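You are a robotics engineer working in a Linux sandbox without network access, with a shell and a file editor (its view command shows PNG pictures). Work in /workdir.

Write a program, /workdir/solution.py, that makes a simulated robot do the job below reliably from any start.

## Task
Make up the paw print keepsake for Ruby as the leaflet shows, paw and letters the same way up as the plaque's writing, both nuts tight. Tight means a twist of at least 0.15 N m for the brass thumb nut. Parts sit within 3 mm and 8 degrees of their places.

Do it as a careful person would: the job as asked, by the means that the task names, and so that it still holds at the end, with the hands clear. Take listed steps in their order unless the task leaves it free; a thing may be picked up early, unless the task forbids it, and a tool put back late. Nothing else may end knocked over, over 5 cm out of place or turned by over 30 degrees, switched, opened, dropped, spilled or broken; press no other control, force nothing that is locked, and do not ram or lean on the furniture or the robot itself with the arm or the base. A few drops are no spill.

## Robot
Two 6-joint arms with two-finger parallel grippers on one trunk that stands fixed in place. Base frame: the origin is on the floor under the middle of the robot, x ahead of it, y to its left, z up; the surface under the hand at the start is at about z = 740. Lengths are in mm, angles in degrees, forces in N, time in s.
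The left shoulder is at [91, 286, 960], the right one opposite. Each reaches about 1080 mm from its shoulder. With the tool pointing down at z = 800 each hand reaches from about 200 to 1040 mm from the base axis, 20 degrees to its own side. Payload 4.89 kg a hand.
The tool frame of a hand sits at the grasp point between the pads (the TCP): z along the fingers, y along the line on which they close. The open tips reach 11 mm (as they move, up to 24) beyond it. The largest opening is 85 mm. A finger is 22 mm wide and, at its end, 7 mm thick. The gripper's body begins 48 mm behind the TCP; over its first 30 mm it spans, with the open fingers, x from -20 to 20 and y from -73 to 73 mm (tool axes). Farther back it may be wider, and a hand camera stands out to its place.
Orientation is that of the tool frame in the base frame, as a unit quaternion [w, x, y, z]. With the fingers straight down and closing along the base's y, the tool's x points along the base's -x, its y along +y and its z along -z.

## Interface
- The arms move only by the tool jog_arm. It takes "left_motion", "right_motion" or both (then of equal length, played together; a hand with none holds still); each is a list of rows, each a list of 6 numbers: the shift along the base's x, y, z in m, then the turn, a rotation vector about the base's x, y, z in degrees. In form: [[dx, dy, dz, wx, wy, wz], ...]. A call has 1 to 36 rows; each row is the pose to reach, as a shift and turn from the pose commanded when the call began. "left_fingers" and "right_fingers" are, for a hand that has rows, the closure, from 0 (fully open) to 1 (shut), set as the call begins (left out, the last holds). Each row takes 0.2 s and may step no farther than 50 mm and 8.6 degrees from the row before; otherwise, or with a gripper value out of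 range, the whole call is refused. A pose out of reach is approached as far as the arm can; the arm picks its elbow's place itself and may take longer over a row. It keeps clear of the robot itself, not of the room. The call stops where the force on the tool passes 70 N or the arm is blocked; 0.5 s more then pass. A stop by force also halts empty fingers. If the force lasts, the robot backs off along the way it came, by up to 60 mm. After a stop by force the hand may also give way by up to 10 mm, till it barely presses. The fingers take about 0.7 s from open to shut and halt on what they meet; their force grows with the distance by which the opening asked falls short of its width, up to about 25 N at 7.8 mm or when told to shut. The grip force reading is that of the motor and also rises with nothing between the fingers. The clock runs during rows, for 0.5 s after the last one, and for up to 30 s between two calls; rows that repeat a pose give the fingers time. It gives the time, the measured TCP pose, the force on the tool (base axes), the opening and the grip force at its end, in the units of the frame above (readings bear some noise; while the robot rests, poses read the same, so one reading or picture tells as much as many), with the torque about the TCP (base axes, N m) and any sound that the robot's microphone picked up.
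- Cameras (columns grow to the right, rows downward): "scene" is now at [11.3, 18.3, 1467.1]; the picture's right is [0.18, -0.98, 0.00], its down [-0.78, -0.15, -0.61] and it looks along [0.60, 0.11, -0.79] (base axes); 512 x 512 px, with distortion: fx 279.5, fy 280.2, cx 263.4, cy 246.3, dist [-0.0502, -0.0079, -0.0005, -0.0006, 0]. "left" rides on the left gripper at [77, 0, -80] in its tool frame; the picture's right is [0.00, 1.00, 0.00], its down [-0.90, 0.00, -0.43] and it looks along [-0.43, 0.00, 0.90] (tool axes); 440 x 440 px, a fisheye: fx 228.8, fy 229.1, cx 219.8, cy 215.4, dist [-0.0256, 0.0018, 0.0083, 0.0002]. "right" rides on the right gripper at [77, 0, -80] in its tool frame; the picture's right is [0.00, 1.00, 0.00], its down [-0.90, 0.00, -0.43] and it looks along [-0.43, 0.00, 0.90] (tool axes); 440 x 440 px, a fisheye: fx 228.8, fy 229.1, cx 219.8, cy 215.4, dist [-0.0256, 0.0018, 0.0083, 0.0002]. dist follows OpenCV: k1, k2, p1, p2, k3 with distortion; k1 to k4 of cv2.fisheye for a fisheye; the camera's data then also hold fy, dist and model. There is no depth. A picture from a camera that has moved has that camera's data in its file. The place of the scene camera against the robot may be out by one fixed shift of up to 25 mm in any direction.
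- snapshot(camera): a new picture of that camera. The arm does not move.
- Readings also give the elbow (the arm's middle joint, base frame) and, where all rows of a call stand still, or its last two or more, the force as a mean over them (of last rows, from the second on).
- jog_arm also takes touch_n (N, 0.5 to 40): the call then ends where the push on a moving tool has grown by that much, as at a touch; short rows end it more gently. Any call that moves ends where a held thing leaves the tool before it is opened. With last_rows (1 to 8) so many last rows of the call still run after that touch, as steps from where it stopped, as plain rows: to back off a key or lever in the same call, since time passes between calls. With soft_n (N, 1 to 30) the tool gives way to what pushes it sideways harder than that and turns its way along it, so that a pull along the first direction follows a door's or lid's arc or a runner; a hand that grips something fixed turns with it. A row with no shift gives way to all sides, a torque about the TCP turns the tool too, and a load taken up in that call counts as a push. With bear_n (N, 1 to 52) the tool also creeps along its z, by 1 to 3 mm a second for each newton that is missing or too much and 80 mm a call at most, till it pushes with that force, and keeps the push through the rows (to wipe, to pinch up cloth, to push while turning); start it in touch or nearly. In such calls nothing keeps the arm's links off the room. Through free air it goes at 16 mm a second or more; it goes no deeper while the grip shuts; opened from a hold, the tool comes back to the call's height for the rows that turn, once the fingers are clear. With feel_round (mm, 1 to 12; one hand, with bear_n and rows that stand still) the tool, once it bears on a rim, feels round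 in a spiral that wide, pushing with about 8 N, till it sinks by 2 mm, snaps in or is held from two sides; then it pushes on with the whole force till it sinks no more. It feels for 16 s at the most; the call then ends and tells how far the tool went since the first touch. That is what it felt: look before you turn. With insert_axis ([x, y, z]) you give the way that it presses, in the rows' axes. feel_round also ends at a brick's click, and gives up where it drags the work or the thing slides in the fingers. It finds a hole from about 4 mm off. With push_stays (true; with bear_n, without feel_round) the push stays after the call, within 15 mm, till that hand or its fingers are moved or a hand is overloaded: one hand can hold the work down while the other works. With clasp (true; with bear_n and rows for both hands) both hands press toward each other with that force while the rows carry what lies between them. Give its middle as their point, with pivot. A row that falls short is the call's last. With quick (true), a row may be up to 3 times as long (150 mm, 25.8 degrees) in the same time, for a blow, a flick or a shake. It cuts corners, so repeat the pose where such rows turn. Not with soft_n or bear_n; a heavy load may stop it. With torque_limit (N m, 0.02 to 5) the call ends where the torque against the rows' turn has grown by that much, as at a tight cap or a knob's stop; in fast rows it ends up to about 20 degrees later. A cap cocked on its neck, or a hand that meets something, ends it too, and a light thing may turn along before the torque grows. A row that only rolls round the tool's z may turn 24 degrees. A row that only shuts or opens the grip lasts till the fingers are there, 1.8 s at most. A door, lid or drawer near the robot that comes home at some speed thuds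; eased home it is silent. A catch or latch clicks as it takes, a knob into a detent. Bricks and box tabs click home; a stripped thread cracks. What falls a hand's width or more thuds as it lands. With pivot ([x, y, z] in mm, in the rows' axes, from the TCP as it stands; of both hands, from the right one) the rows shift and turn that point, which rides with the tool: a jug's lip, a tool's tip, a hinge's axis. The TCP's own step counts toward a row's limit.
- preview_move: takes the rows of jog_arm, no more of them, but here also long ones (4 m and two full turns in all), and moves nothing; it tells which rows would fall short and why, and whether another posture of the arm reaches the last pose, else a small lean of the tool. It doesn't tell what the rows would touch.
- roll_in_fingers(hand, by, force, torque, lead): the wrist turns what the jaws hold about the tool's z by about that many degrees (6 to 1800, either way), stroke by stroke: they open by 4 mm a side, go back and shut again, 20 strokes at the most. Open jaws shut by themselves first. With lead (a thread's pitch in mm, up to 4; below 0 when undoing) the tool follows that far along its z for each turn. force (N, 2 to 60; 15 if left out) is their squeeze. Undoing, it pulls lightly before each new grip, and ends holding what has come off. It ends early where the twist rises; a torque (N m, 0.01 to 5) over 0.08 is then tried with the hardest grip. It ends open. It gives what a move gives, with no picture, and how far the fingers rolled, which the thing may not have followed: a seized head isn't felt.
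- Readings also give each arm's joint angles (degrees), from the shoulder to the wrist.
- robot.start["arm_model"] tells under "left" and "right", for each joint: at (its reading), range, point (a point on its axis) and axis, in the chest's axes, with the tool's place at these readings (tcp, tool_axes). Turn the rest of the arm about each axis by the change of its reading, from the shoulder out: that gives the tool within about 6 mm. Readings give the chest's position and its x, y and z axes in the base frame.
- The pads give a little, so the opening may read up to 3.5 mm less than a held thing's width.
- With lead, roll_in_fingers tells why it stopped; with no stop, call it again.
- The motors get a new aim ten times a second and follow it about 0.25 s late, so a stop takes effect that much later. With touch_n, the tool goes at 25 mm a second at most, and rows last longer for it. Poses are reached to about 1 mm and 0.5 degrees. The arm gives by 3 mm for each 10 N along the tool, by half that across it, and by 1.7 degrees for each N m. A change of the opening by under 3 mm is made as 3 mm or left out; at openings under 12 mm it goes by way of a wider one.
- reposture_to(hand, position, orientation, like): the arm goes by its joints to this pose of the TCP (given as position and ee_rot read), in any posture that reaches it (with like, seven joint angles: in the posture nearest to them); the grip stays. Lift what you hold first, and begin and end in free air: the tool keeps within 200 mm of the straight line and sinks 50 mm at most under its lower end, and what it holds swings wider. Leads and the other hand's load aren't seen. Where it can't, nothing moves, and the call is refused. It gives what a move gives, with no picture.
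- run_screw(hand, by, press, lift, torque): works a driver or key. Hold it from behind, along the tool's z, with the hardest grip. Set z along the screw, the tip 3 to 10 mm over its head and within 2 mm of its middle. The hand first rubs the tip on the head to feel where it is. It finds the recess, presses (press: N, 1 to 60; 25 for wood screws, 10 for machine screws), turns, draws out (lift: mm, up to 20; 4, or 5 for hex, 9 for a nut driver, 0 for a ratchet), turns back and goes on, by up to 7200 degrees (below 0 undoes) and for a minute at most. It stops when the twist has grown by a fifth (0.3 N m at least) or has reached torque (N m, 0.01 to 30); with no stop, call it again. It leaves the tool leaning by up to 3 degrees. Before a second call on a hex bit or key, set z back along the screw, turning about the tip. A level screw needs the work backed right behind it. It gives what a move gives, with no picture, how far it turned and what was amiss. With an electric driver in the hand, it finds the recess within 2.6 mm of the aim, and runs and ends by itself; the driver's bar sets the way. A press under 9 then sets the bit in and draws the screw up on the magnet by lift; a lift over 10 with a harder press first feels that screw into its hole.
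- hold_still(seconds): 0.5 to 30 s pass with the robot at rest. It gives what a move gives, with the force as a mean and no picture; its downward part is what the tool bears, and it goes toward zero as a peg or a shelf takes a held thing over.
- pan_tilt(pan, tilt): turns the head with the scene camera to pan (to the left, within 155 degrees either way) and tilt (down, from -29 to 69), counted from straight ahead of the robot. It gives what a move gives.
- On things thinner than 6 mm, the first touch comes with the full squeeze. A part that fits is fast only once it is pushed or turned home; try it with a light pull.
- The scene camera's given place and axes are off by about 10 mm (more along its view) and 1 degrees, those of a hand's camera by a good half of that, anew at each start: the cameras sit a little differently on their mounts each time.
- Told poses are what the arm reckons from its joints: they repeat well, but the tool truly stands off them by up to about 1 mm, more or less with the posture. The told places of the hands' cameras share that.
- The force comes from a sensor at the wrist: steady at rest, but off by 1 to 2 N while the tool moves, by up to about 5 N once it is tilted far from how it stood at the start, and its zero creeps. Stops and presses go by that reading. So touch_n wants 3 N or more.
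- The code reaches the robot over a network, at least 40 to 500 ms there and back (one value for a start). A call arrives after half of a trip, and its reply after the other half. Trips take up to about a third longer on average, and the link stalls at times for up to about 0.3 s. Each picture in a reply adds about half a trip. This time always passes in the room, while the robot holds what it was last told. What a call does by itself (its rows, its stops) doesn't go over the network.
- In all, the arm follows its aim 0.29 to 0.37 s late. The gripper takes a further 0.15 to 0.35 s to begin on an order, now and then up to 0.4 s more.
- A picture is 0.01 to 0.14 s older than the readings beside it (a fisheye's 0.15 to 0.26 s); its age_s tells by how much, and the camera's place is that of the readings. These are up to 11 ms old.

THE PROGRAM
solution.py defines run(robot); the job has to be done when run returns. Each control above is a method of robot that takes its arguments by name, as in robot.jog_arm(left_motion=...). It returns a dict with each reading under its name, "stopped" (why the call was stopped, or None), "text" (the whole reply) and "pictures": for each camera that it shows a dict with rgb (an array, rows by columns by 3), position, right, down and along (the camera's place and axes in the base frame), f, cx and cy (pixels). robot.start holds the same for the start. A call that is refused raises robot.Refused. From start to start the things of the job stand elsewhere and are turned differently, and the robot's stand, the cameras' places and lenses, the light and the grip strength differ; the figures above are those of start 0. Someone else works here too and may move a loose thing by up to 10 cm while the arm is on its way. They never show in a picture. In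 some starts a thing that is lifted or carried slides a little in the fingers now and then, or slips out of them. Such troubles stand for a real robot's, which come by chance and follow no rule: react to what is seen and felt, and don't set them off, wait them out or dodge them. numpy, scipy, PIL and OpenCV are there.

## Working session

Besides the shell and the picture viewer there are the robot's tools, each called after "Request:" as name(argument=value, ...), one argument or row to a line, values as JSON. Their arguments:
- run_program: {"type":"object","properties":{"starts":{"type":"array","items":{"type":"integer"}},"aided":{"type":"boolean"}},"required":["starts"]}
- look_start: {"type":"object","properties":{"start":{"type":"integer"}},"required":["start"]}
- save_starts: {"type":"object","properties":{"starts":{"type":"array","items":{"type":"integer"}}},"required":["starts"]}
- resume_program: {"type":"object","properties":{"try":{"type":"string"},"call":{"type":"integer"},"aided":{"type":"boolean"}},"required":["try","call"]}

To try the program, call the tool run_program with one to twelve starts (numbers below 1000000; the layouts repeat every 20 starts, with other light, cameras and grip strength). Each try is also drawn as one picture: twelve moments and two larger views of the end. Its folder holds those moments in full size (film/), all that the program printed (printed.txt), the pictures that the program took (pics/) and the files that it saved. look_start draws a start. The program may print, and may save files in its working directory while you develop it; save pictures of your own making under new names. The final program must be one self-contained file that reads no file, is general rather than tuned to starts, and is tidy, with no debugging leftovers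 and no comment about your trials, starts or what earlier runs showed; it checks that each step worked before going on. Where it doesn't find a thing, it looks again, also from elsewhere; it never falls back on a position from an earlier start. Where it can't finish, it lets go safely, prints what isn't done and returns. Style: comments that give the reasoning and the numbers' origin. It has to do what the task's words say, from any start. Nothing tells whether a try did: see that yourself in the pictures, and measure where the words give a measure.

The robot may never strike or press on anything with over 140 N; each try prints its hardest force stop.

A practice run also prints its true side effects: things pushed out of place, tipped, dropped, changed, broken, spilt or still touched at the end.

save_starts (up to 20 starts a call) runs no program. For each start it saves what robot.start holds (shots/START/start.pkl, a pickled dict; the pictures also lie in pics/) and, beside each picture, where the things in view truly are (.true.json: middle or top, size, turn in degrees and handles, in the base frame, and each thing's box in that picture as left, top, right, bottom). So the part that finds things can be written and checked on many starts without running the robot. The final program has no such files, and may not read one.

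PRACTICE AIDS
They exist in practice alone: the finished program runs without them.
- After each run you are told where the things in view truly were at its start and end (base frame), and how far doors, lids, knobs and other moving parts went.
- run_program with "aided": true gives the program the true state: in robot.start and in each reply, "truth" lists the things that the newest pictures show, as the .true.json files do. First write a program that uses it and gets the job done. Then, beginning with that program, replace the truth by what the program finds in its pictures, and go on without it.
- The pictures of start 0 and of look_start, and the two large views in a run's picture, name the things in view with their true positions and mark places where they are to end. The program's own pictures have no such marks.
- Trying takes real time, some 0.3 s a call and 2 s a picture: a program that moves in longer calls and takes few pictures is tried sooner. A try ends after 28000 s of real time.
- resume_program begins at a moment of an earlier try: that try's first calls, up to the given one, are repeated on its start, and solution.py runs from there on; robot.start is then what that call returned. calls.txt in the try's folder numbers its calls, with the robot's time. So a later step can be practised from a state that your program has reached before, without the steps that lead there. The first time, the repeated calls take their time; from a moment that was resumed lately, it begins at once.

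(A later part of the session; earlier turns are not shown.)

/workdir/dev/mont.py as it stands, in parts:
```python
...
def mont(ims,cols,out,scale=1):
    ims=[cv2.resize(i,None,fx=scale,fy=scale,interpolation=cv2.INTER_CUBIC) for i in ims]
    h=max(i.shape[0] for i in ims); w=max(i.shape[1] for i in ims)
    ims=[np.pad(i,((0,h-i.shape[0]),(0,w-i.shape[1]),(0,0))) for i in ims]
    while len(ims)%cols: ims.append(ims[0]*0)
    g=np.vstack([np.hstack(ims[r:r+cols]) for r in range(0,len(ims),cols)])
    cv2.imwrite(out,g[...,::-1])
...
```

View /workdir/tmp/m1.png

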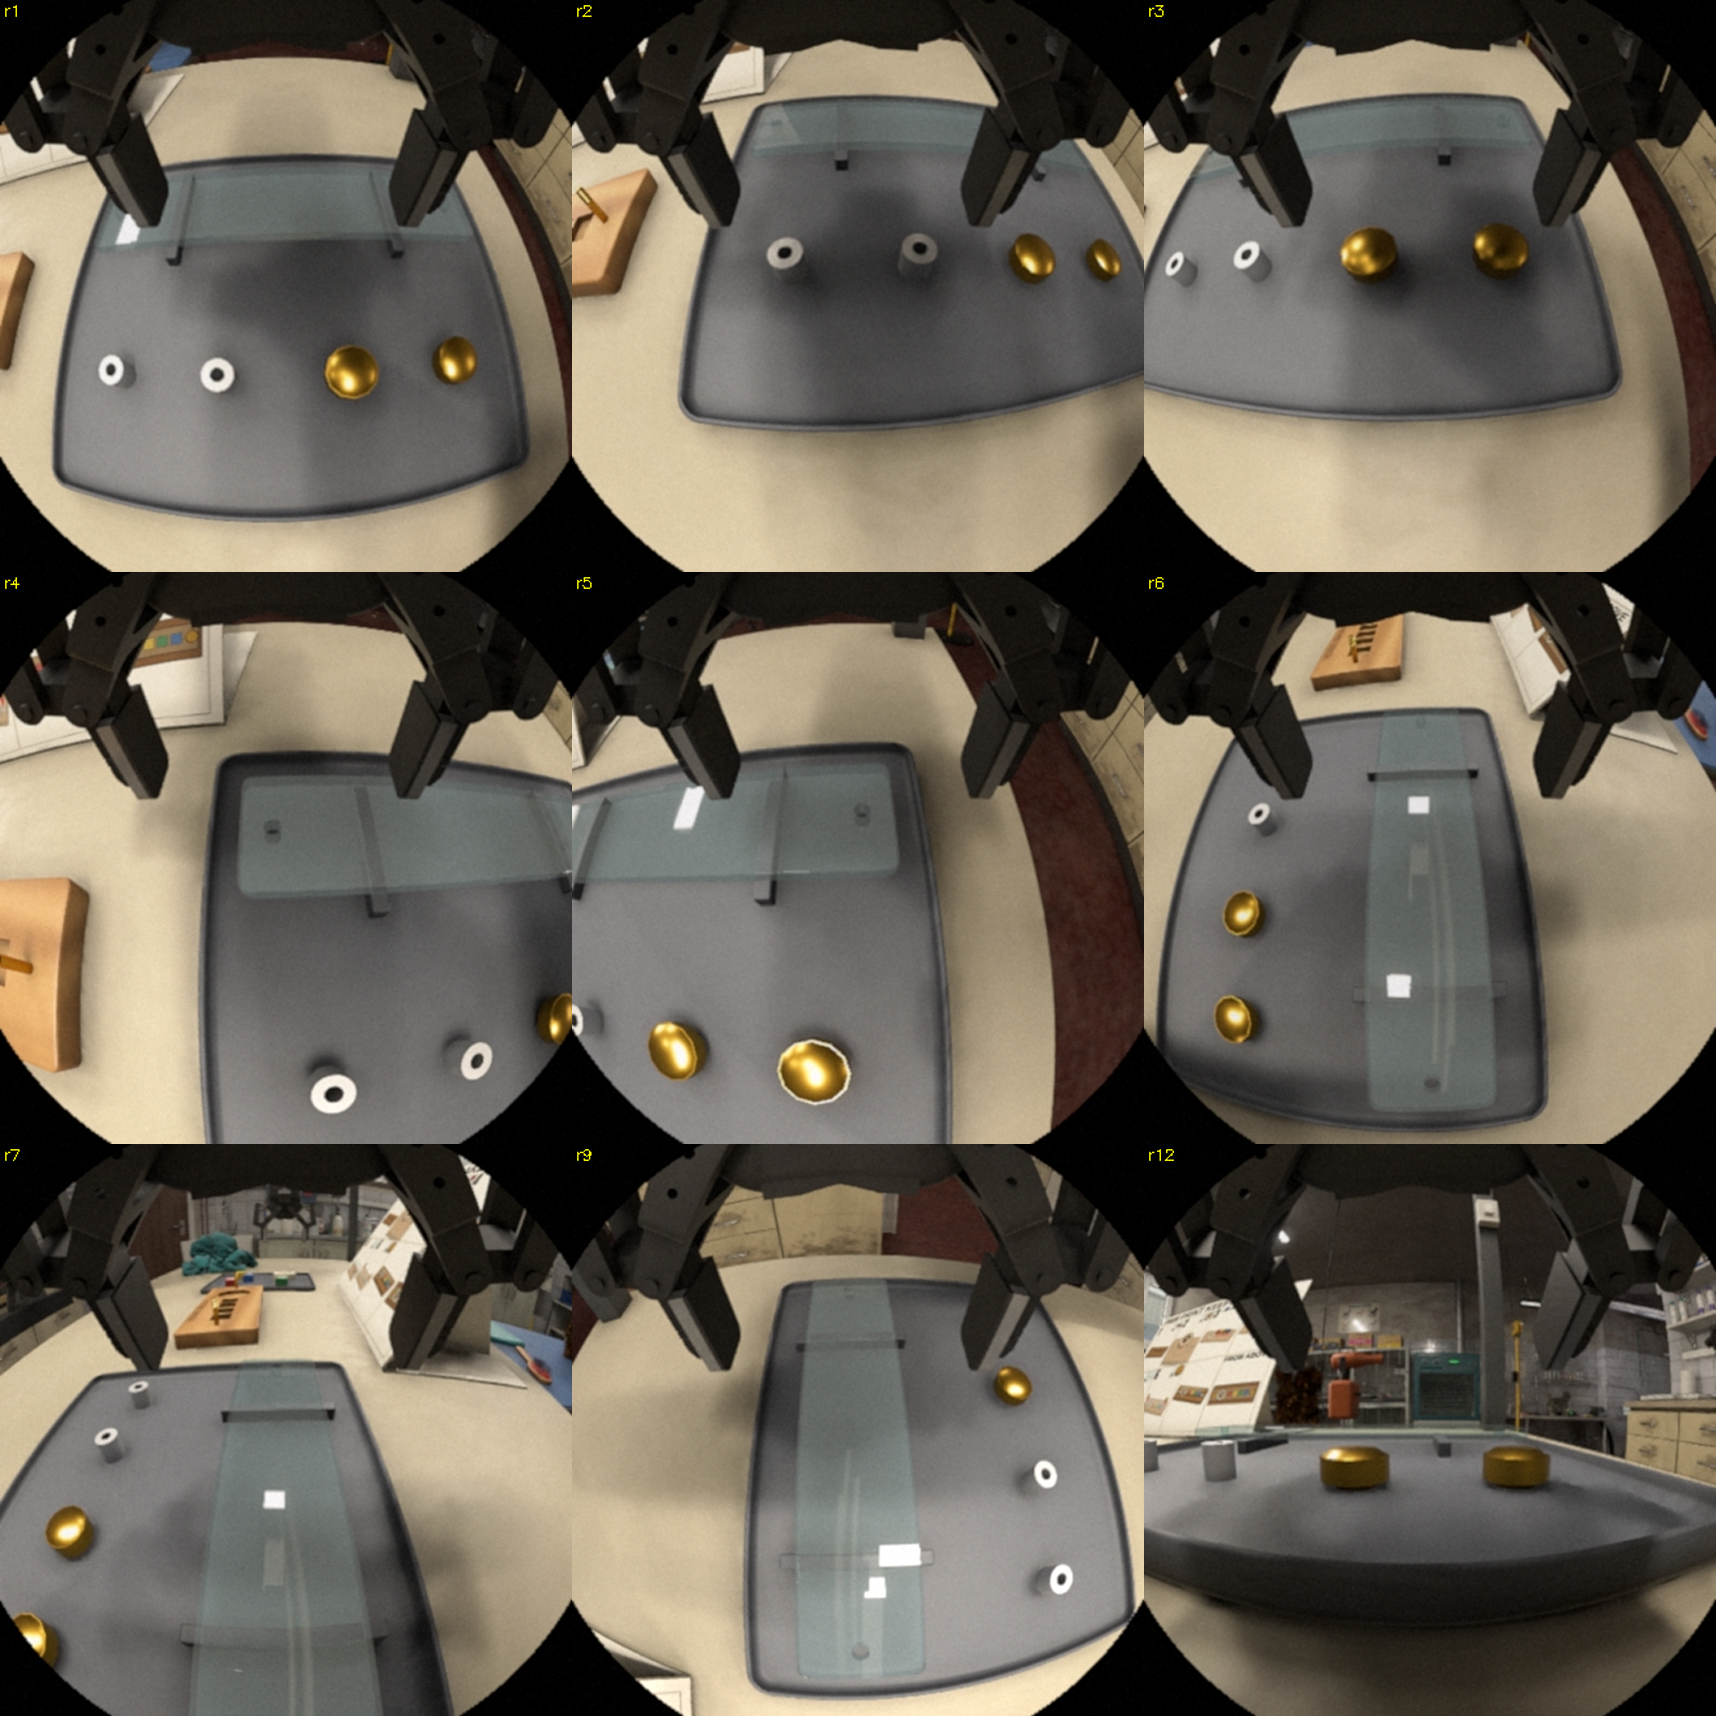

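View /workdir/tmp/m.png

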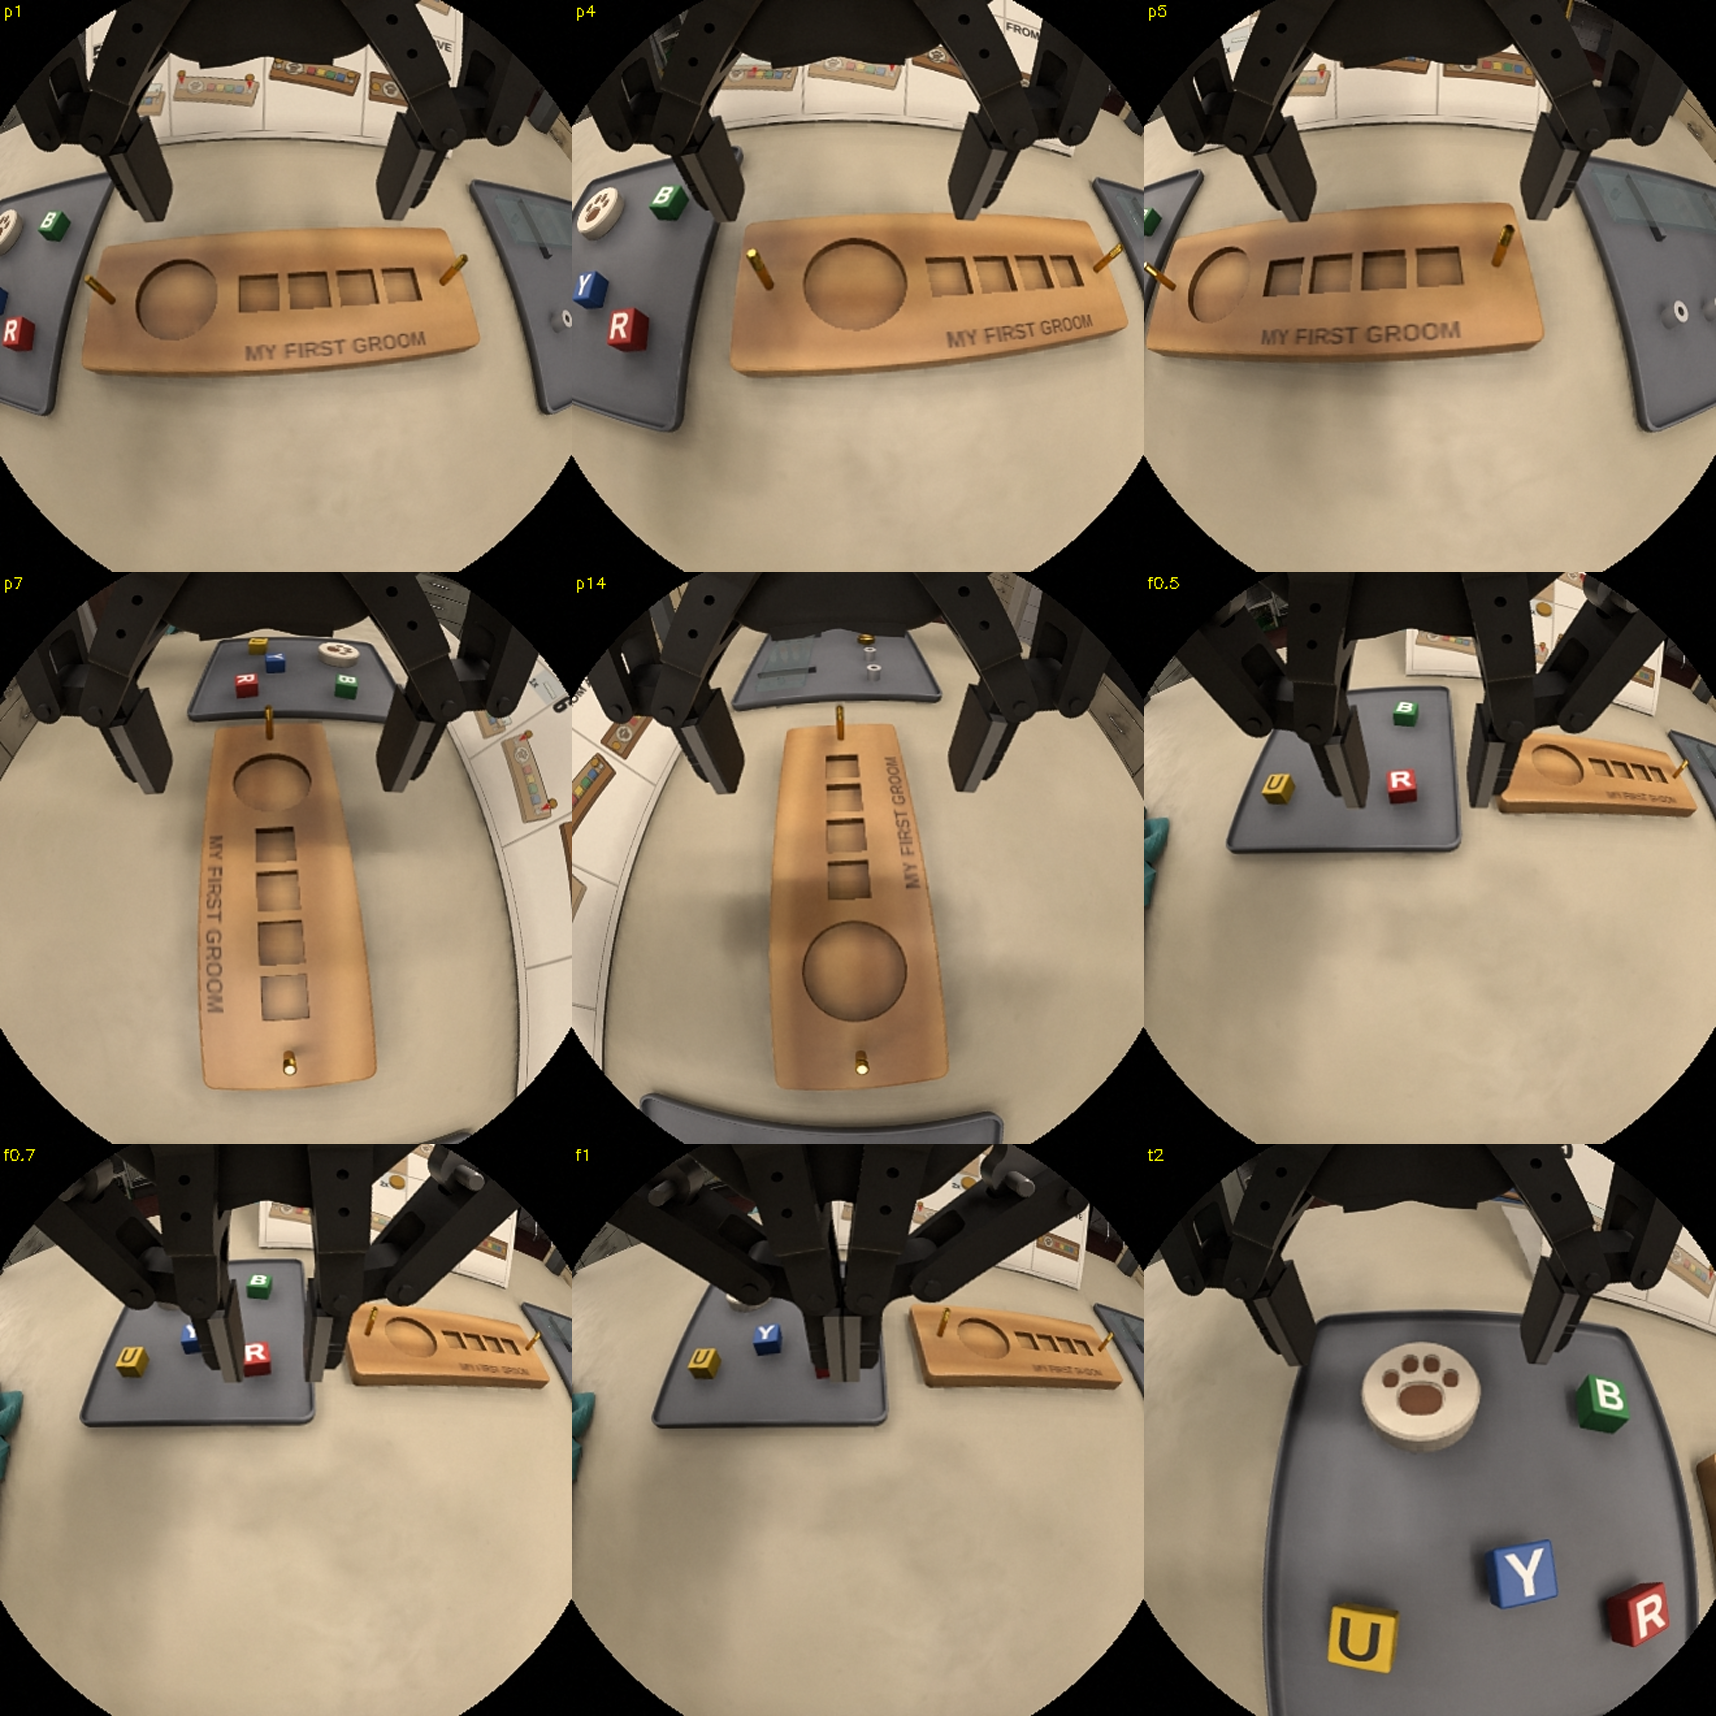

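```bash
cd /workdir; cat > dev/cam.py <<'EOF'
import numpy as np, cv2, pickle
from scipy.spatial.transform import Rotation as Rot
from scipy.optimize import least_squares
from scipy import ndimage
class View:
    def __init__(s,pic,mount=np.zeros(6)):
        s.pic=pic; s.rgb=pic['rgb'].astype(np.float32)
        u,_,vt=np.linalg.svd(np.column_stack([pic['right'],pic['down'],pic['along']]))
        s.R0=u@vt; s.p0=np.array(pic['position'],float); s.set(mount)
    def set(s,m):
        s.p=s.p0+s.R0@m[:3]; s.R=s.R0@Rot.from_rotvec(m[3:],degrees=True).as_matrix()
    def project(s,P):
        c=(np.asarray(P,float)-s.p)@s.R; k=s.pic['dist']
        r=np.hypot(c[...,0],c[...,1])+1e-9; t=np.arctan2(r,c[...,2]); t2=t*t
        g=t*(1+t2*(k[0]+t2*(k[1]+t2*(k[2]+t2*k[3]))))/r
        return np.stack([s.pic['f']*g*c[...,0]+s.pic['cx'],s.pic['fy']*g*c[...,1]+s.pic['cy']],-1)
    def sample(s,uv,img=None):
        img=s.rgb if img is None else img
        return cv2.remap(img,uv[...,0].astype(np.float32),uv[...,1].astype(np.float32),cv2.INTER_CUBIC)
    def top(s,x,y,yaw,z,hx,hy,res):
        a=np.arange(-hx,hx+1e-6,res); b=np.arange(hy,-hy-1e-6,-res)
        A,Bb=np.meshgrid(a,b); c,sn=np.cos(np.radians(yaw)),np.sin(np.radians(yaw))
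        P=np.stack([x+c*A-sn*Bb,y+sn*A+c*Bb,A*0+z],-1)
        return s.sample(s.project(P))
def load(run): return {n:(p,l,t) for n,c,p,l,t in pickle.load(open(run+'/log.pkl','rb'))}
def u8(a): return np.ascontiguousarray(np.clip(a,0,255).astype(np.uint8))
EOF
cat > dev/t1.py <<'EOF'
from cam import *; from mont import mont
L=load('runs/003_start1')
ims=[]
for n in ['p1','p7','p14']:
    im=u8(View(L[n][0]).top(826,102,-87,762,150,60,0.2))
    for x in range(-150,151,10): cv2.line(im,(int((x+150)*5),0),(int((x+150)*5),12 if x%50 else 30),(0,0,255),1)
    for y in range(-60,61,10): cv2.line(im,(0,int((y+60)*5)),(12 if y%50 else 30,int((y+60)*5)),(0,0,255),1)
    ims.append(im)
mont(ims,1,'tmp/m.png')
EOF
PYTHONPATH=dev python3 dev/t1.py
```

```text
Traceback (most recent call last):
  File "/workdir/dev/t1.py", line 1, in <module>
    from cam import *; from mont import mont
    ^^^^^^^^^^^^^^^^^
  File "/workdir/dev/cam.py", line 1, in <module>
    import numpy as np, cv2, pickle
ModuleNotFoundError: No module named 'cv2'
```

View /workdir/tmp/m.png

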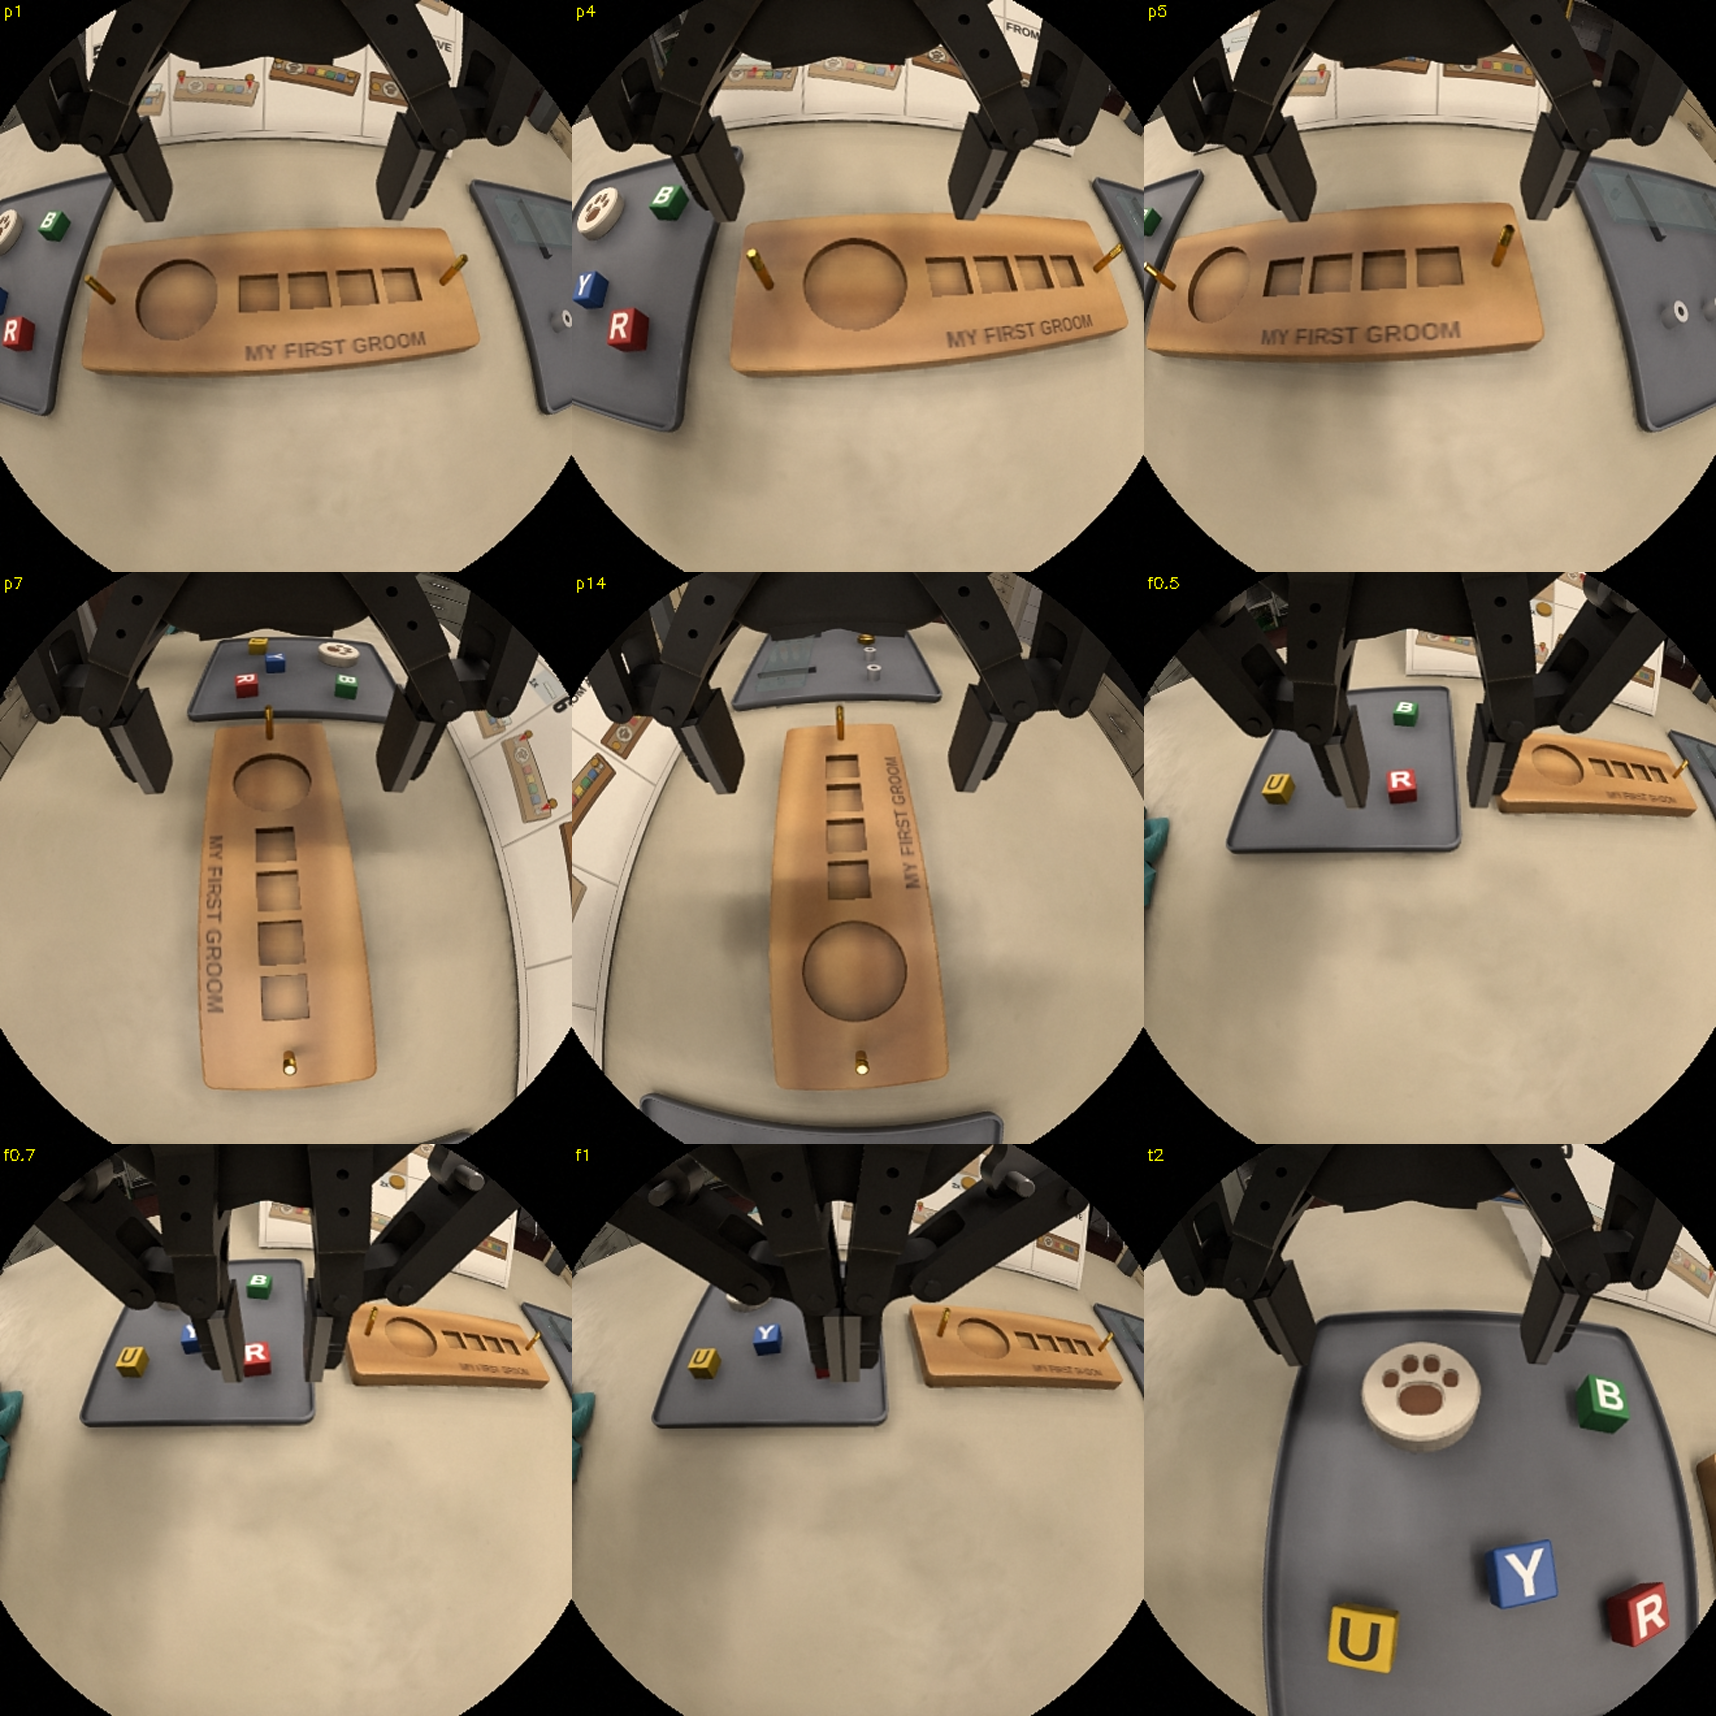

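```bash
cd /workdir; python3 dev/t1.py
```

```text
(no output)
```

View /workdir/tmp/m.png

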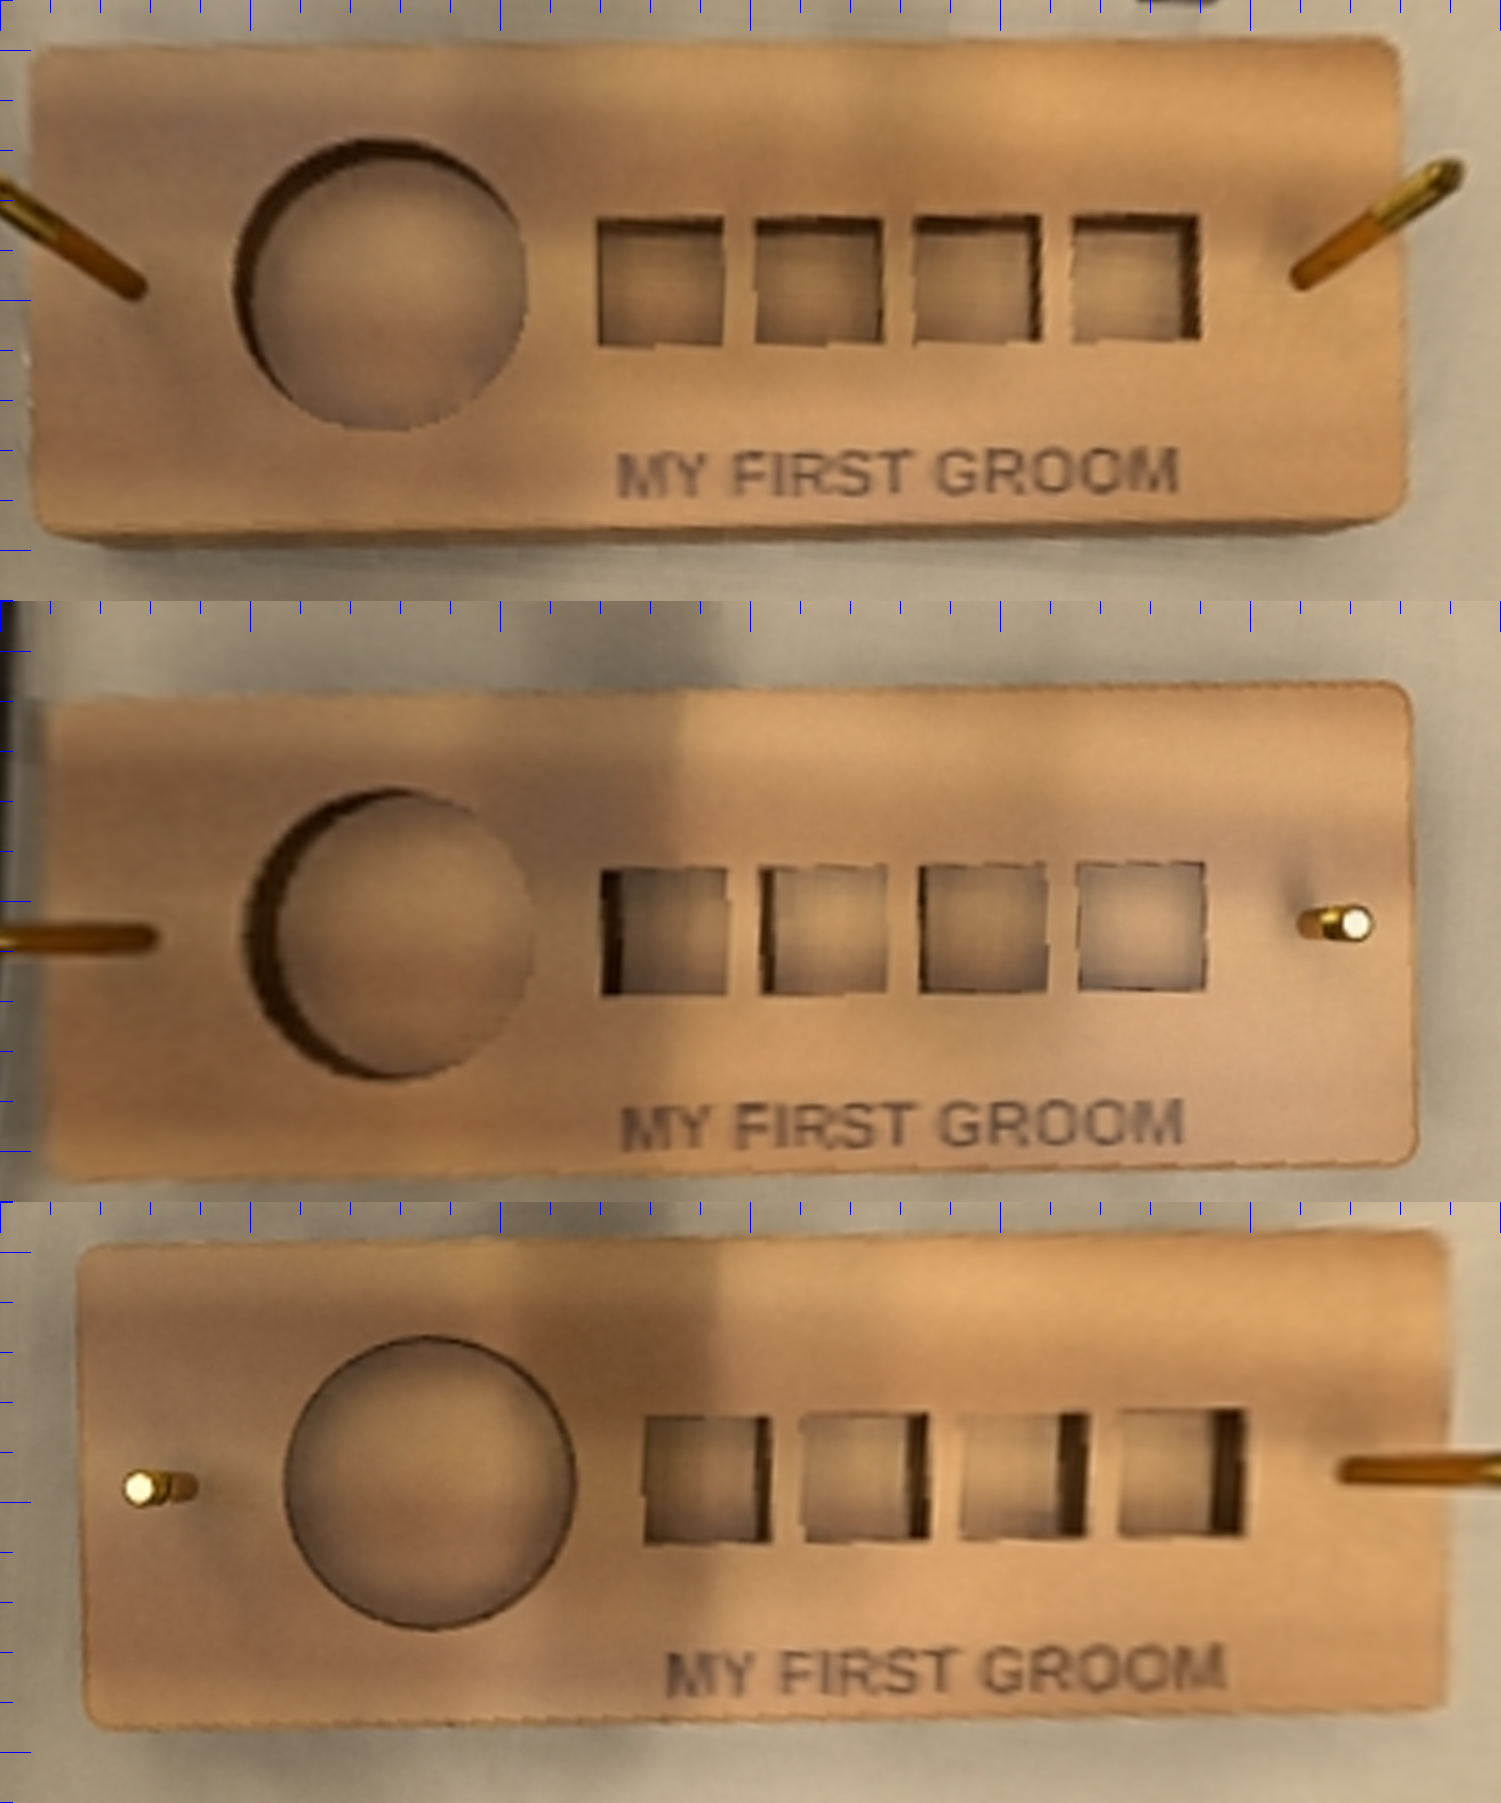

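```bash
cd /workdir; cat > dev/t2.py <<'EOF'
from cam import *; from mont import mont
import sys
L=load('runs/003_start1')
names=['p%d'%i for i in range(20)]
V=[View(L[n][0]) for n in names]
def rect(cx,cy,hx,hy,m,step):
    P=[];N=[]
    for s in (-1,1):
        for t in np.linspace(-1,1,step[0]): P.append([cx+t*(hx-m),cy+s*hy]); N.append([0,s])
        for t in np.linspace(-1,1,step[1]): P.append([cx+s*hx,cy+t*(hy-m)]); N.append([s,0])
    return np.array(P),np.array(N,float)
def model(d):
    hx,hy,cx,cy,r,s0,sp,sy,sh=d
    P,N=rect(0,0,hx,hy,7,(50,18)); K=[0]*len(P)
    a=np.linspace(0,2*np.pi,48,endpoint=False); n=np.c_[np.cos(a),np.sin(a)]
    P=np.r_[P,n*r+[cx,cy]]; N=np.r_[N,-n]; K+=[1]*48
    for i in range(4):
        p,n=rect(s0+sp*i,sy,sh,sh,3,(7,7)); P=np.r_[P,p]; N=np.r_[N,-n]; K+=[2]*len(p)
    return P,N,np.array(K)
def world(q,P,z=None):
    c,s=np.cos(np.radians(q[2])),np.sin(np.radians(q[2]))
    return np.c_[q[0]+c*P[:,0]-s*P[:,1],q[1]+s*P[:,0]+c*P[:,1],np.full(len(P),q[3])]
x=np.r_[826,102,-87,764,np.zeros(6),135,48,-66,0,29,-11,31,0,12.6]
for it,w in enumerate([12,12,8,5,3,2,2,2]):
    P,N,K=model(x[10:]); obs=[]
    for v in V:
        v.set(x[4:10]); W=world(x,P); uv=v.project(W)
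        T=np.c_[-N[:,1],N[:,0]]; t=v.project(world(x,P+T*.1))-uv; n=np.c_[-t[:,1],t[:,0]]; n/=np.linalg.norm(n,axis=1)[:,None]
        n*=np.sign(((v.project(world(x,P+N*.1))-uv)*n).sum(1))[:,None]
        s=np.arange(-w-1,w+1.01,.25); pr=v.sample(uv[:,None]+n[:,None]*s[None,:,None])
        facing=((v.p-W)*(world(x,P+N)-W)).sum(1)/(v.p[2]-x[3])
        lum=pr.mean(2); 
        chroma=(pr[...,0]-pr[...,2]*1.35)
        f=np.where((K==0)[:,None]&(facing<0)[:,None],chroma,lum)
        g=-ndimage.gaussian_filter1d(f,2,axis=1,order=1)*4
        g=g[:,4:-4]; ss=s[4:-4]; j=g.argmax(1).clip(1,len(ss)-2); i=np.arange(len(j))
        a,b,c=g[i,j-1],g[i,j],g[i,j+1]; off=ss[j]+.25*.5*((a-c)/(a-2*b+c-1e-9)).clip(-1,1)
        ok=(b>5)&(lum[:,:4].mean(1)>60)&(np.hypot(*(uv-220).T)<215)&((facing<0)&(K==0)&(lum[:,-4:].mean(1)>50)|(K>0)&((facing>.25)|(facing<-.05))&(w<6))
        obs.append((ok,uv+n*off[:,None],n,facing))
    def res(y,split=False):
        P,_,_=model(y[10:]); W=world(y,P); out=[]
        for v,(ok,m,n,_) in zip(V,obs):
            v.set(y[4:10]); out.append(((v.project(W[ok])-m[ok])*n[ok]).sum(1))
        return out if split else np.concatenate(out)
    free=np.arange(10 if w>3 else 19)
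    def rr(z):
        y=x.copy(); y[free]=z; return res(y)
    r=least_squares(rr,x[free],loss='soft_l1',f_scale=.3); x[free]=r.x
    print(w,len(r.fun),np.median(abs(r.fun)).round(3),x.round(2).tolist())
R=res(x,True)
for k in range(3):
    for nm,sg in (('far',1),('near',-1)):
        e=np.concatenate([r[(K[o[0]]==k)&(o[3][o[0]]*sg>0)] for r,o in zip(R,obs)])
        if len(e): print(k,nm,len(e),np.median(e).round(2),(1.48*np.median(abs(e-np.median(e)))).round(2))
print([np.median(abs(r)).round(2) for r in R])
np.save('tmp/x1.npy',x)
for v in V: v.set(x[4:10])
S=np.array([v.top(*x[:4],150,60,.2) for v in V])
ims=[u8(np.median(S,0)),u8(S[7]),u8(S[14])]
mont(ims,1,'tmp/m.png')
EOF
python3 dev/t2.py
```

```text
12 1829 0.187 [825.3, 102.48, -86.51, 759.97, -4.0, -4.63, 3.38, -0.22, -0.45, 0.02, 135.0, 48.0, -66.0, 0.0, 29.0, -11.0, 31.0, 0.0, 12.6]
12 1805 0.169 [825.31, 102.47, -86.52, 760.13, -4.07, -4.46, 3.29, -0.2, -0.44, 0.03, 135.0, 48.0, -66.0, 0.0, 29.0, -11.0, 31.0, 0.0, 12.6]
8 1841 0.17 [825.31, 102.47, -86.52, 759.95, -4.05, -4.68, 3.43, -0.24, -0.45, 0.04, 135.0, 48.0, -66.0, 0.0, 29.0, -11.0, 31.0, 0.0, 12.6]
5 3969 0.282 [825.32, 103.02, -86.53, 760.01, -4.35, -5.12, 3.32, -0.31, -0.35, 0.09, 135.0, 48.0, -66.0, 0.0, 29.0, -11.0, 31.0, 0.0, 12.6]
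3 4040 0.179 [825.28, 102.5, -86.56, 760.69, -3.95, -5.13, 4.03, -0.38, -0.47, 0.07, 134.19, 47.44, -66.03, 0.11, 28.65, -12.05, 31.04, 0.2, 12.53]
2 4040 0.18 [825.28, 102.5, -86.57, 760.69, -3.96, -5.12, 4.04, -0.38, -0.47, 0.08, 134.18, 47.43, -66.03, 0.11, 28.65, -12.05, 31.05, 0.2, 12.53]
2 4041 0.179 [825.28, 102.5, -86.57, 760.69, -3.95, -5.13, 4.04, -0.38, -0.47, 0.08, 134.19, 47.43, -66.03, 0.11, 28.65, -12.05, 31.05, 0.2, 12.53]
2 4040 0.178 [825.28, 102.5, -86.57, 760.68, -3.95, -5.13, 4.04, -0.38, -0.47, 0.08, 134.19, 47.43, -66.03, 0.11, 28.65, -12.05, 31.05, 0.2, 12.53]
0 near 1871 -0.0 0.23
1 far 404 0.02 0.24
1 near 260 0.01 0.34
2 far 758 0.02 0.26
2 near 747 -0.04 0.41
[np.float64(0.19), np.float64(0.19), np.float64(0.14), np.float64(0.18), np.float64(0.16), np.float64(0.16), np.float64(0.15), np.float64(0.15), np.float64(0.22), np.float64(0.17), np.float64(0.14), np.float64(0.18), np.float64(0.19), np.float64(0.28), np.float64(0.18), np.float64(0.12), np.float64(0.37), np.float64(0.23), np.float64(0.17), np.float64(0.14)]
```

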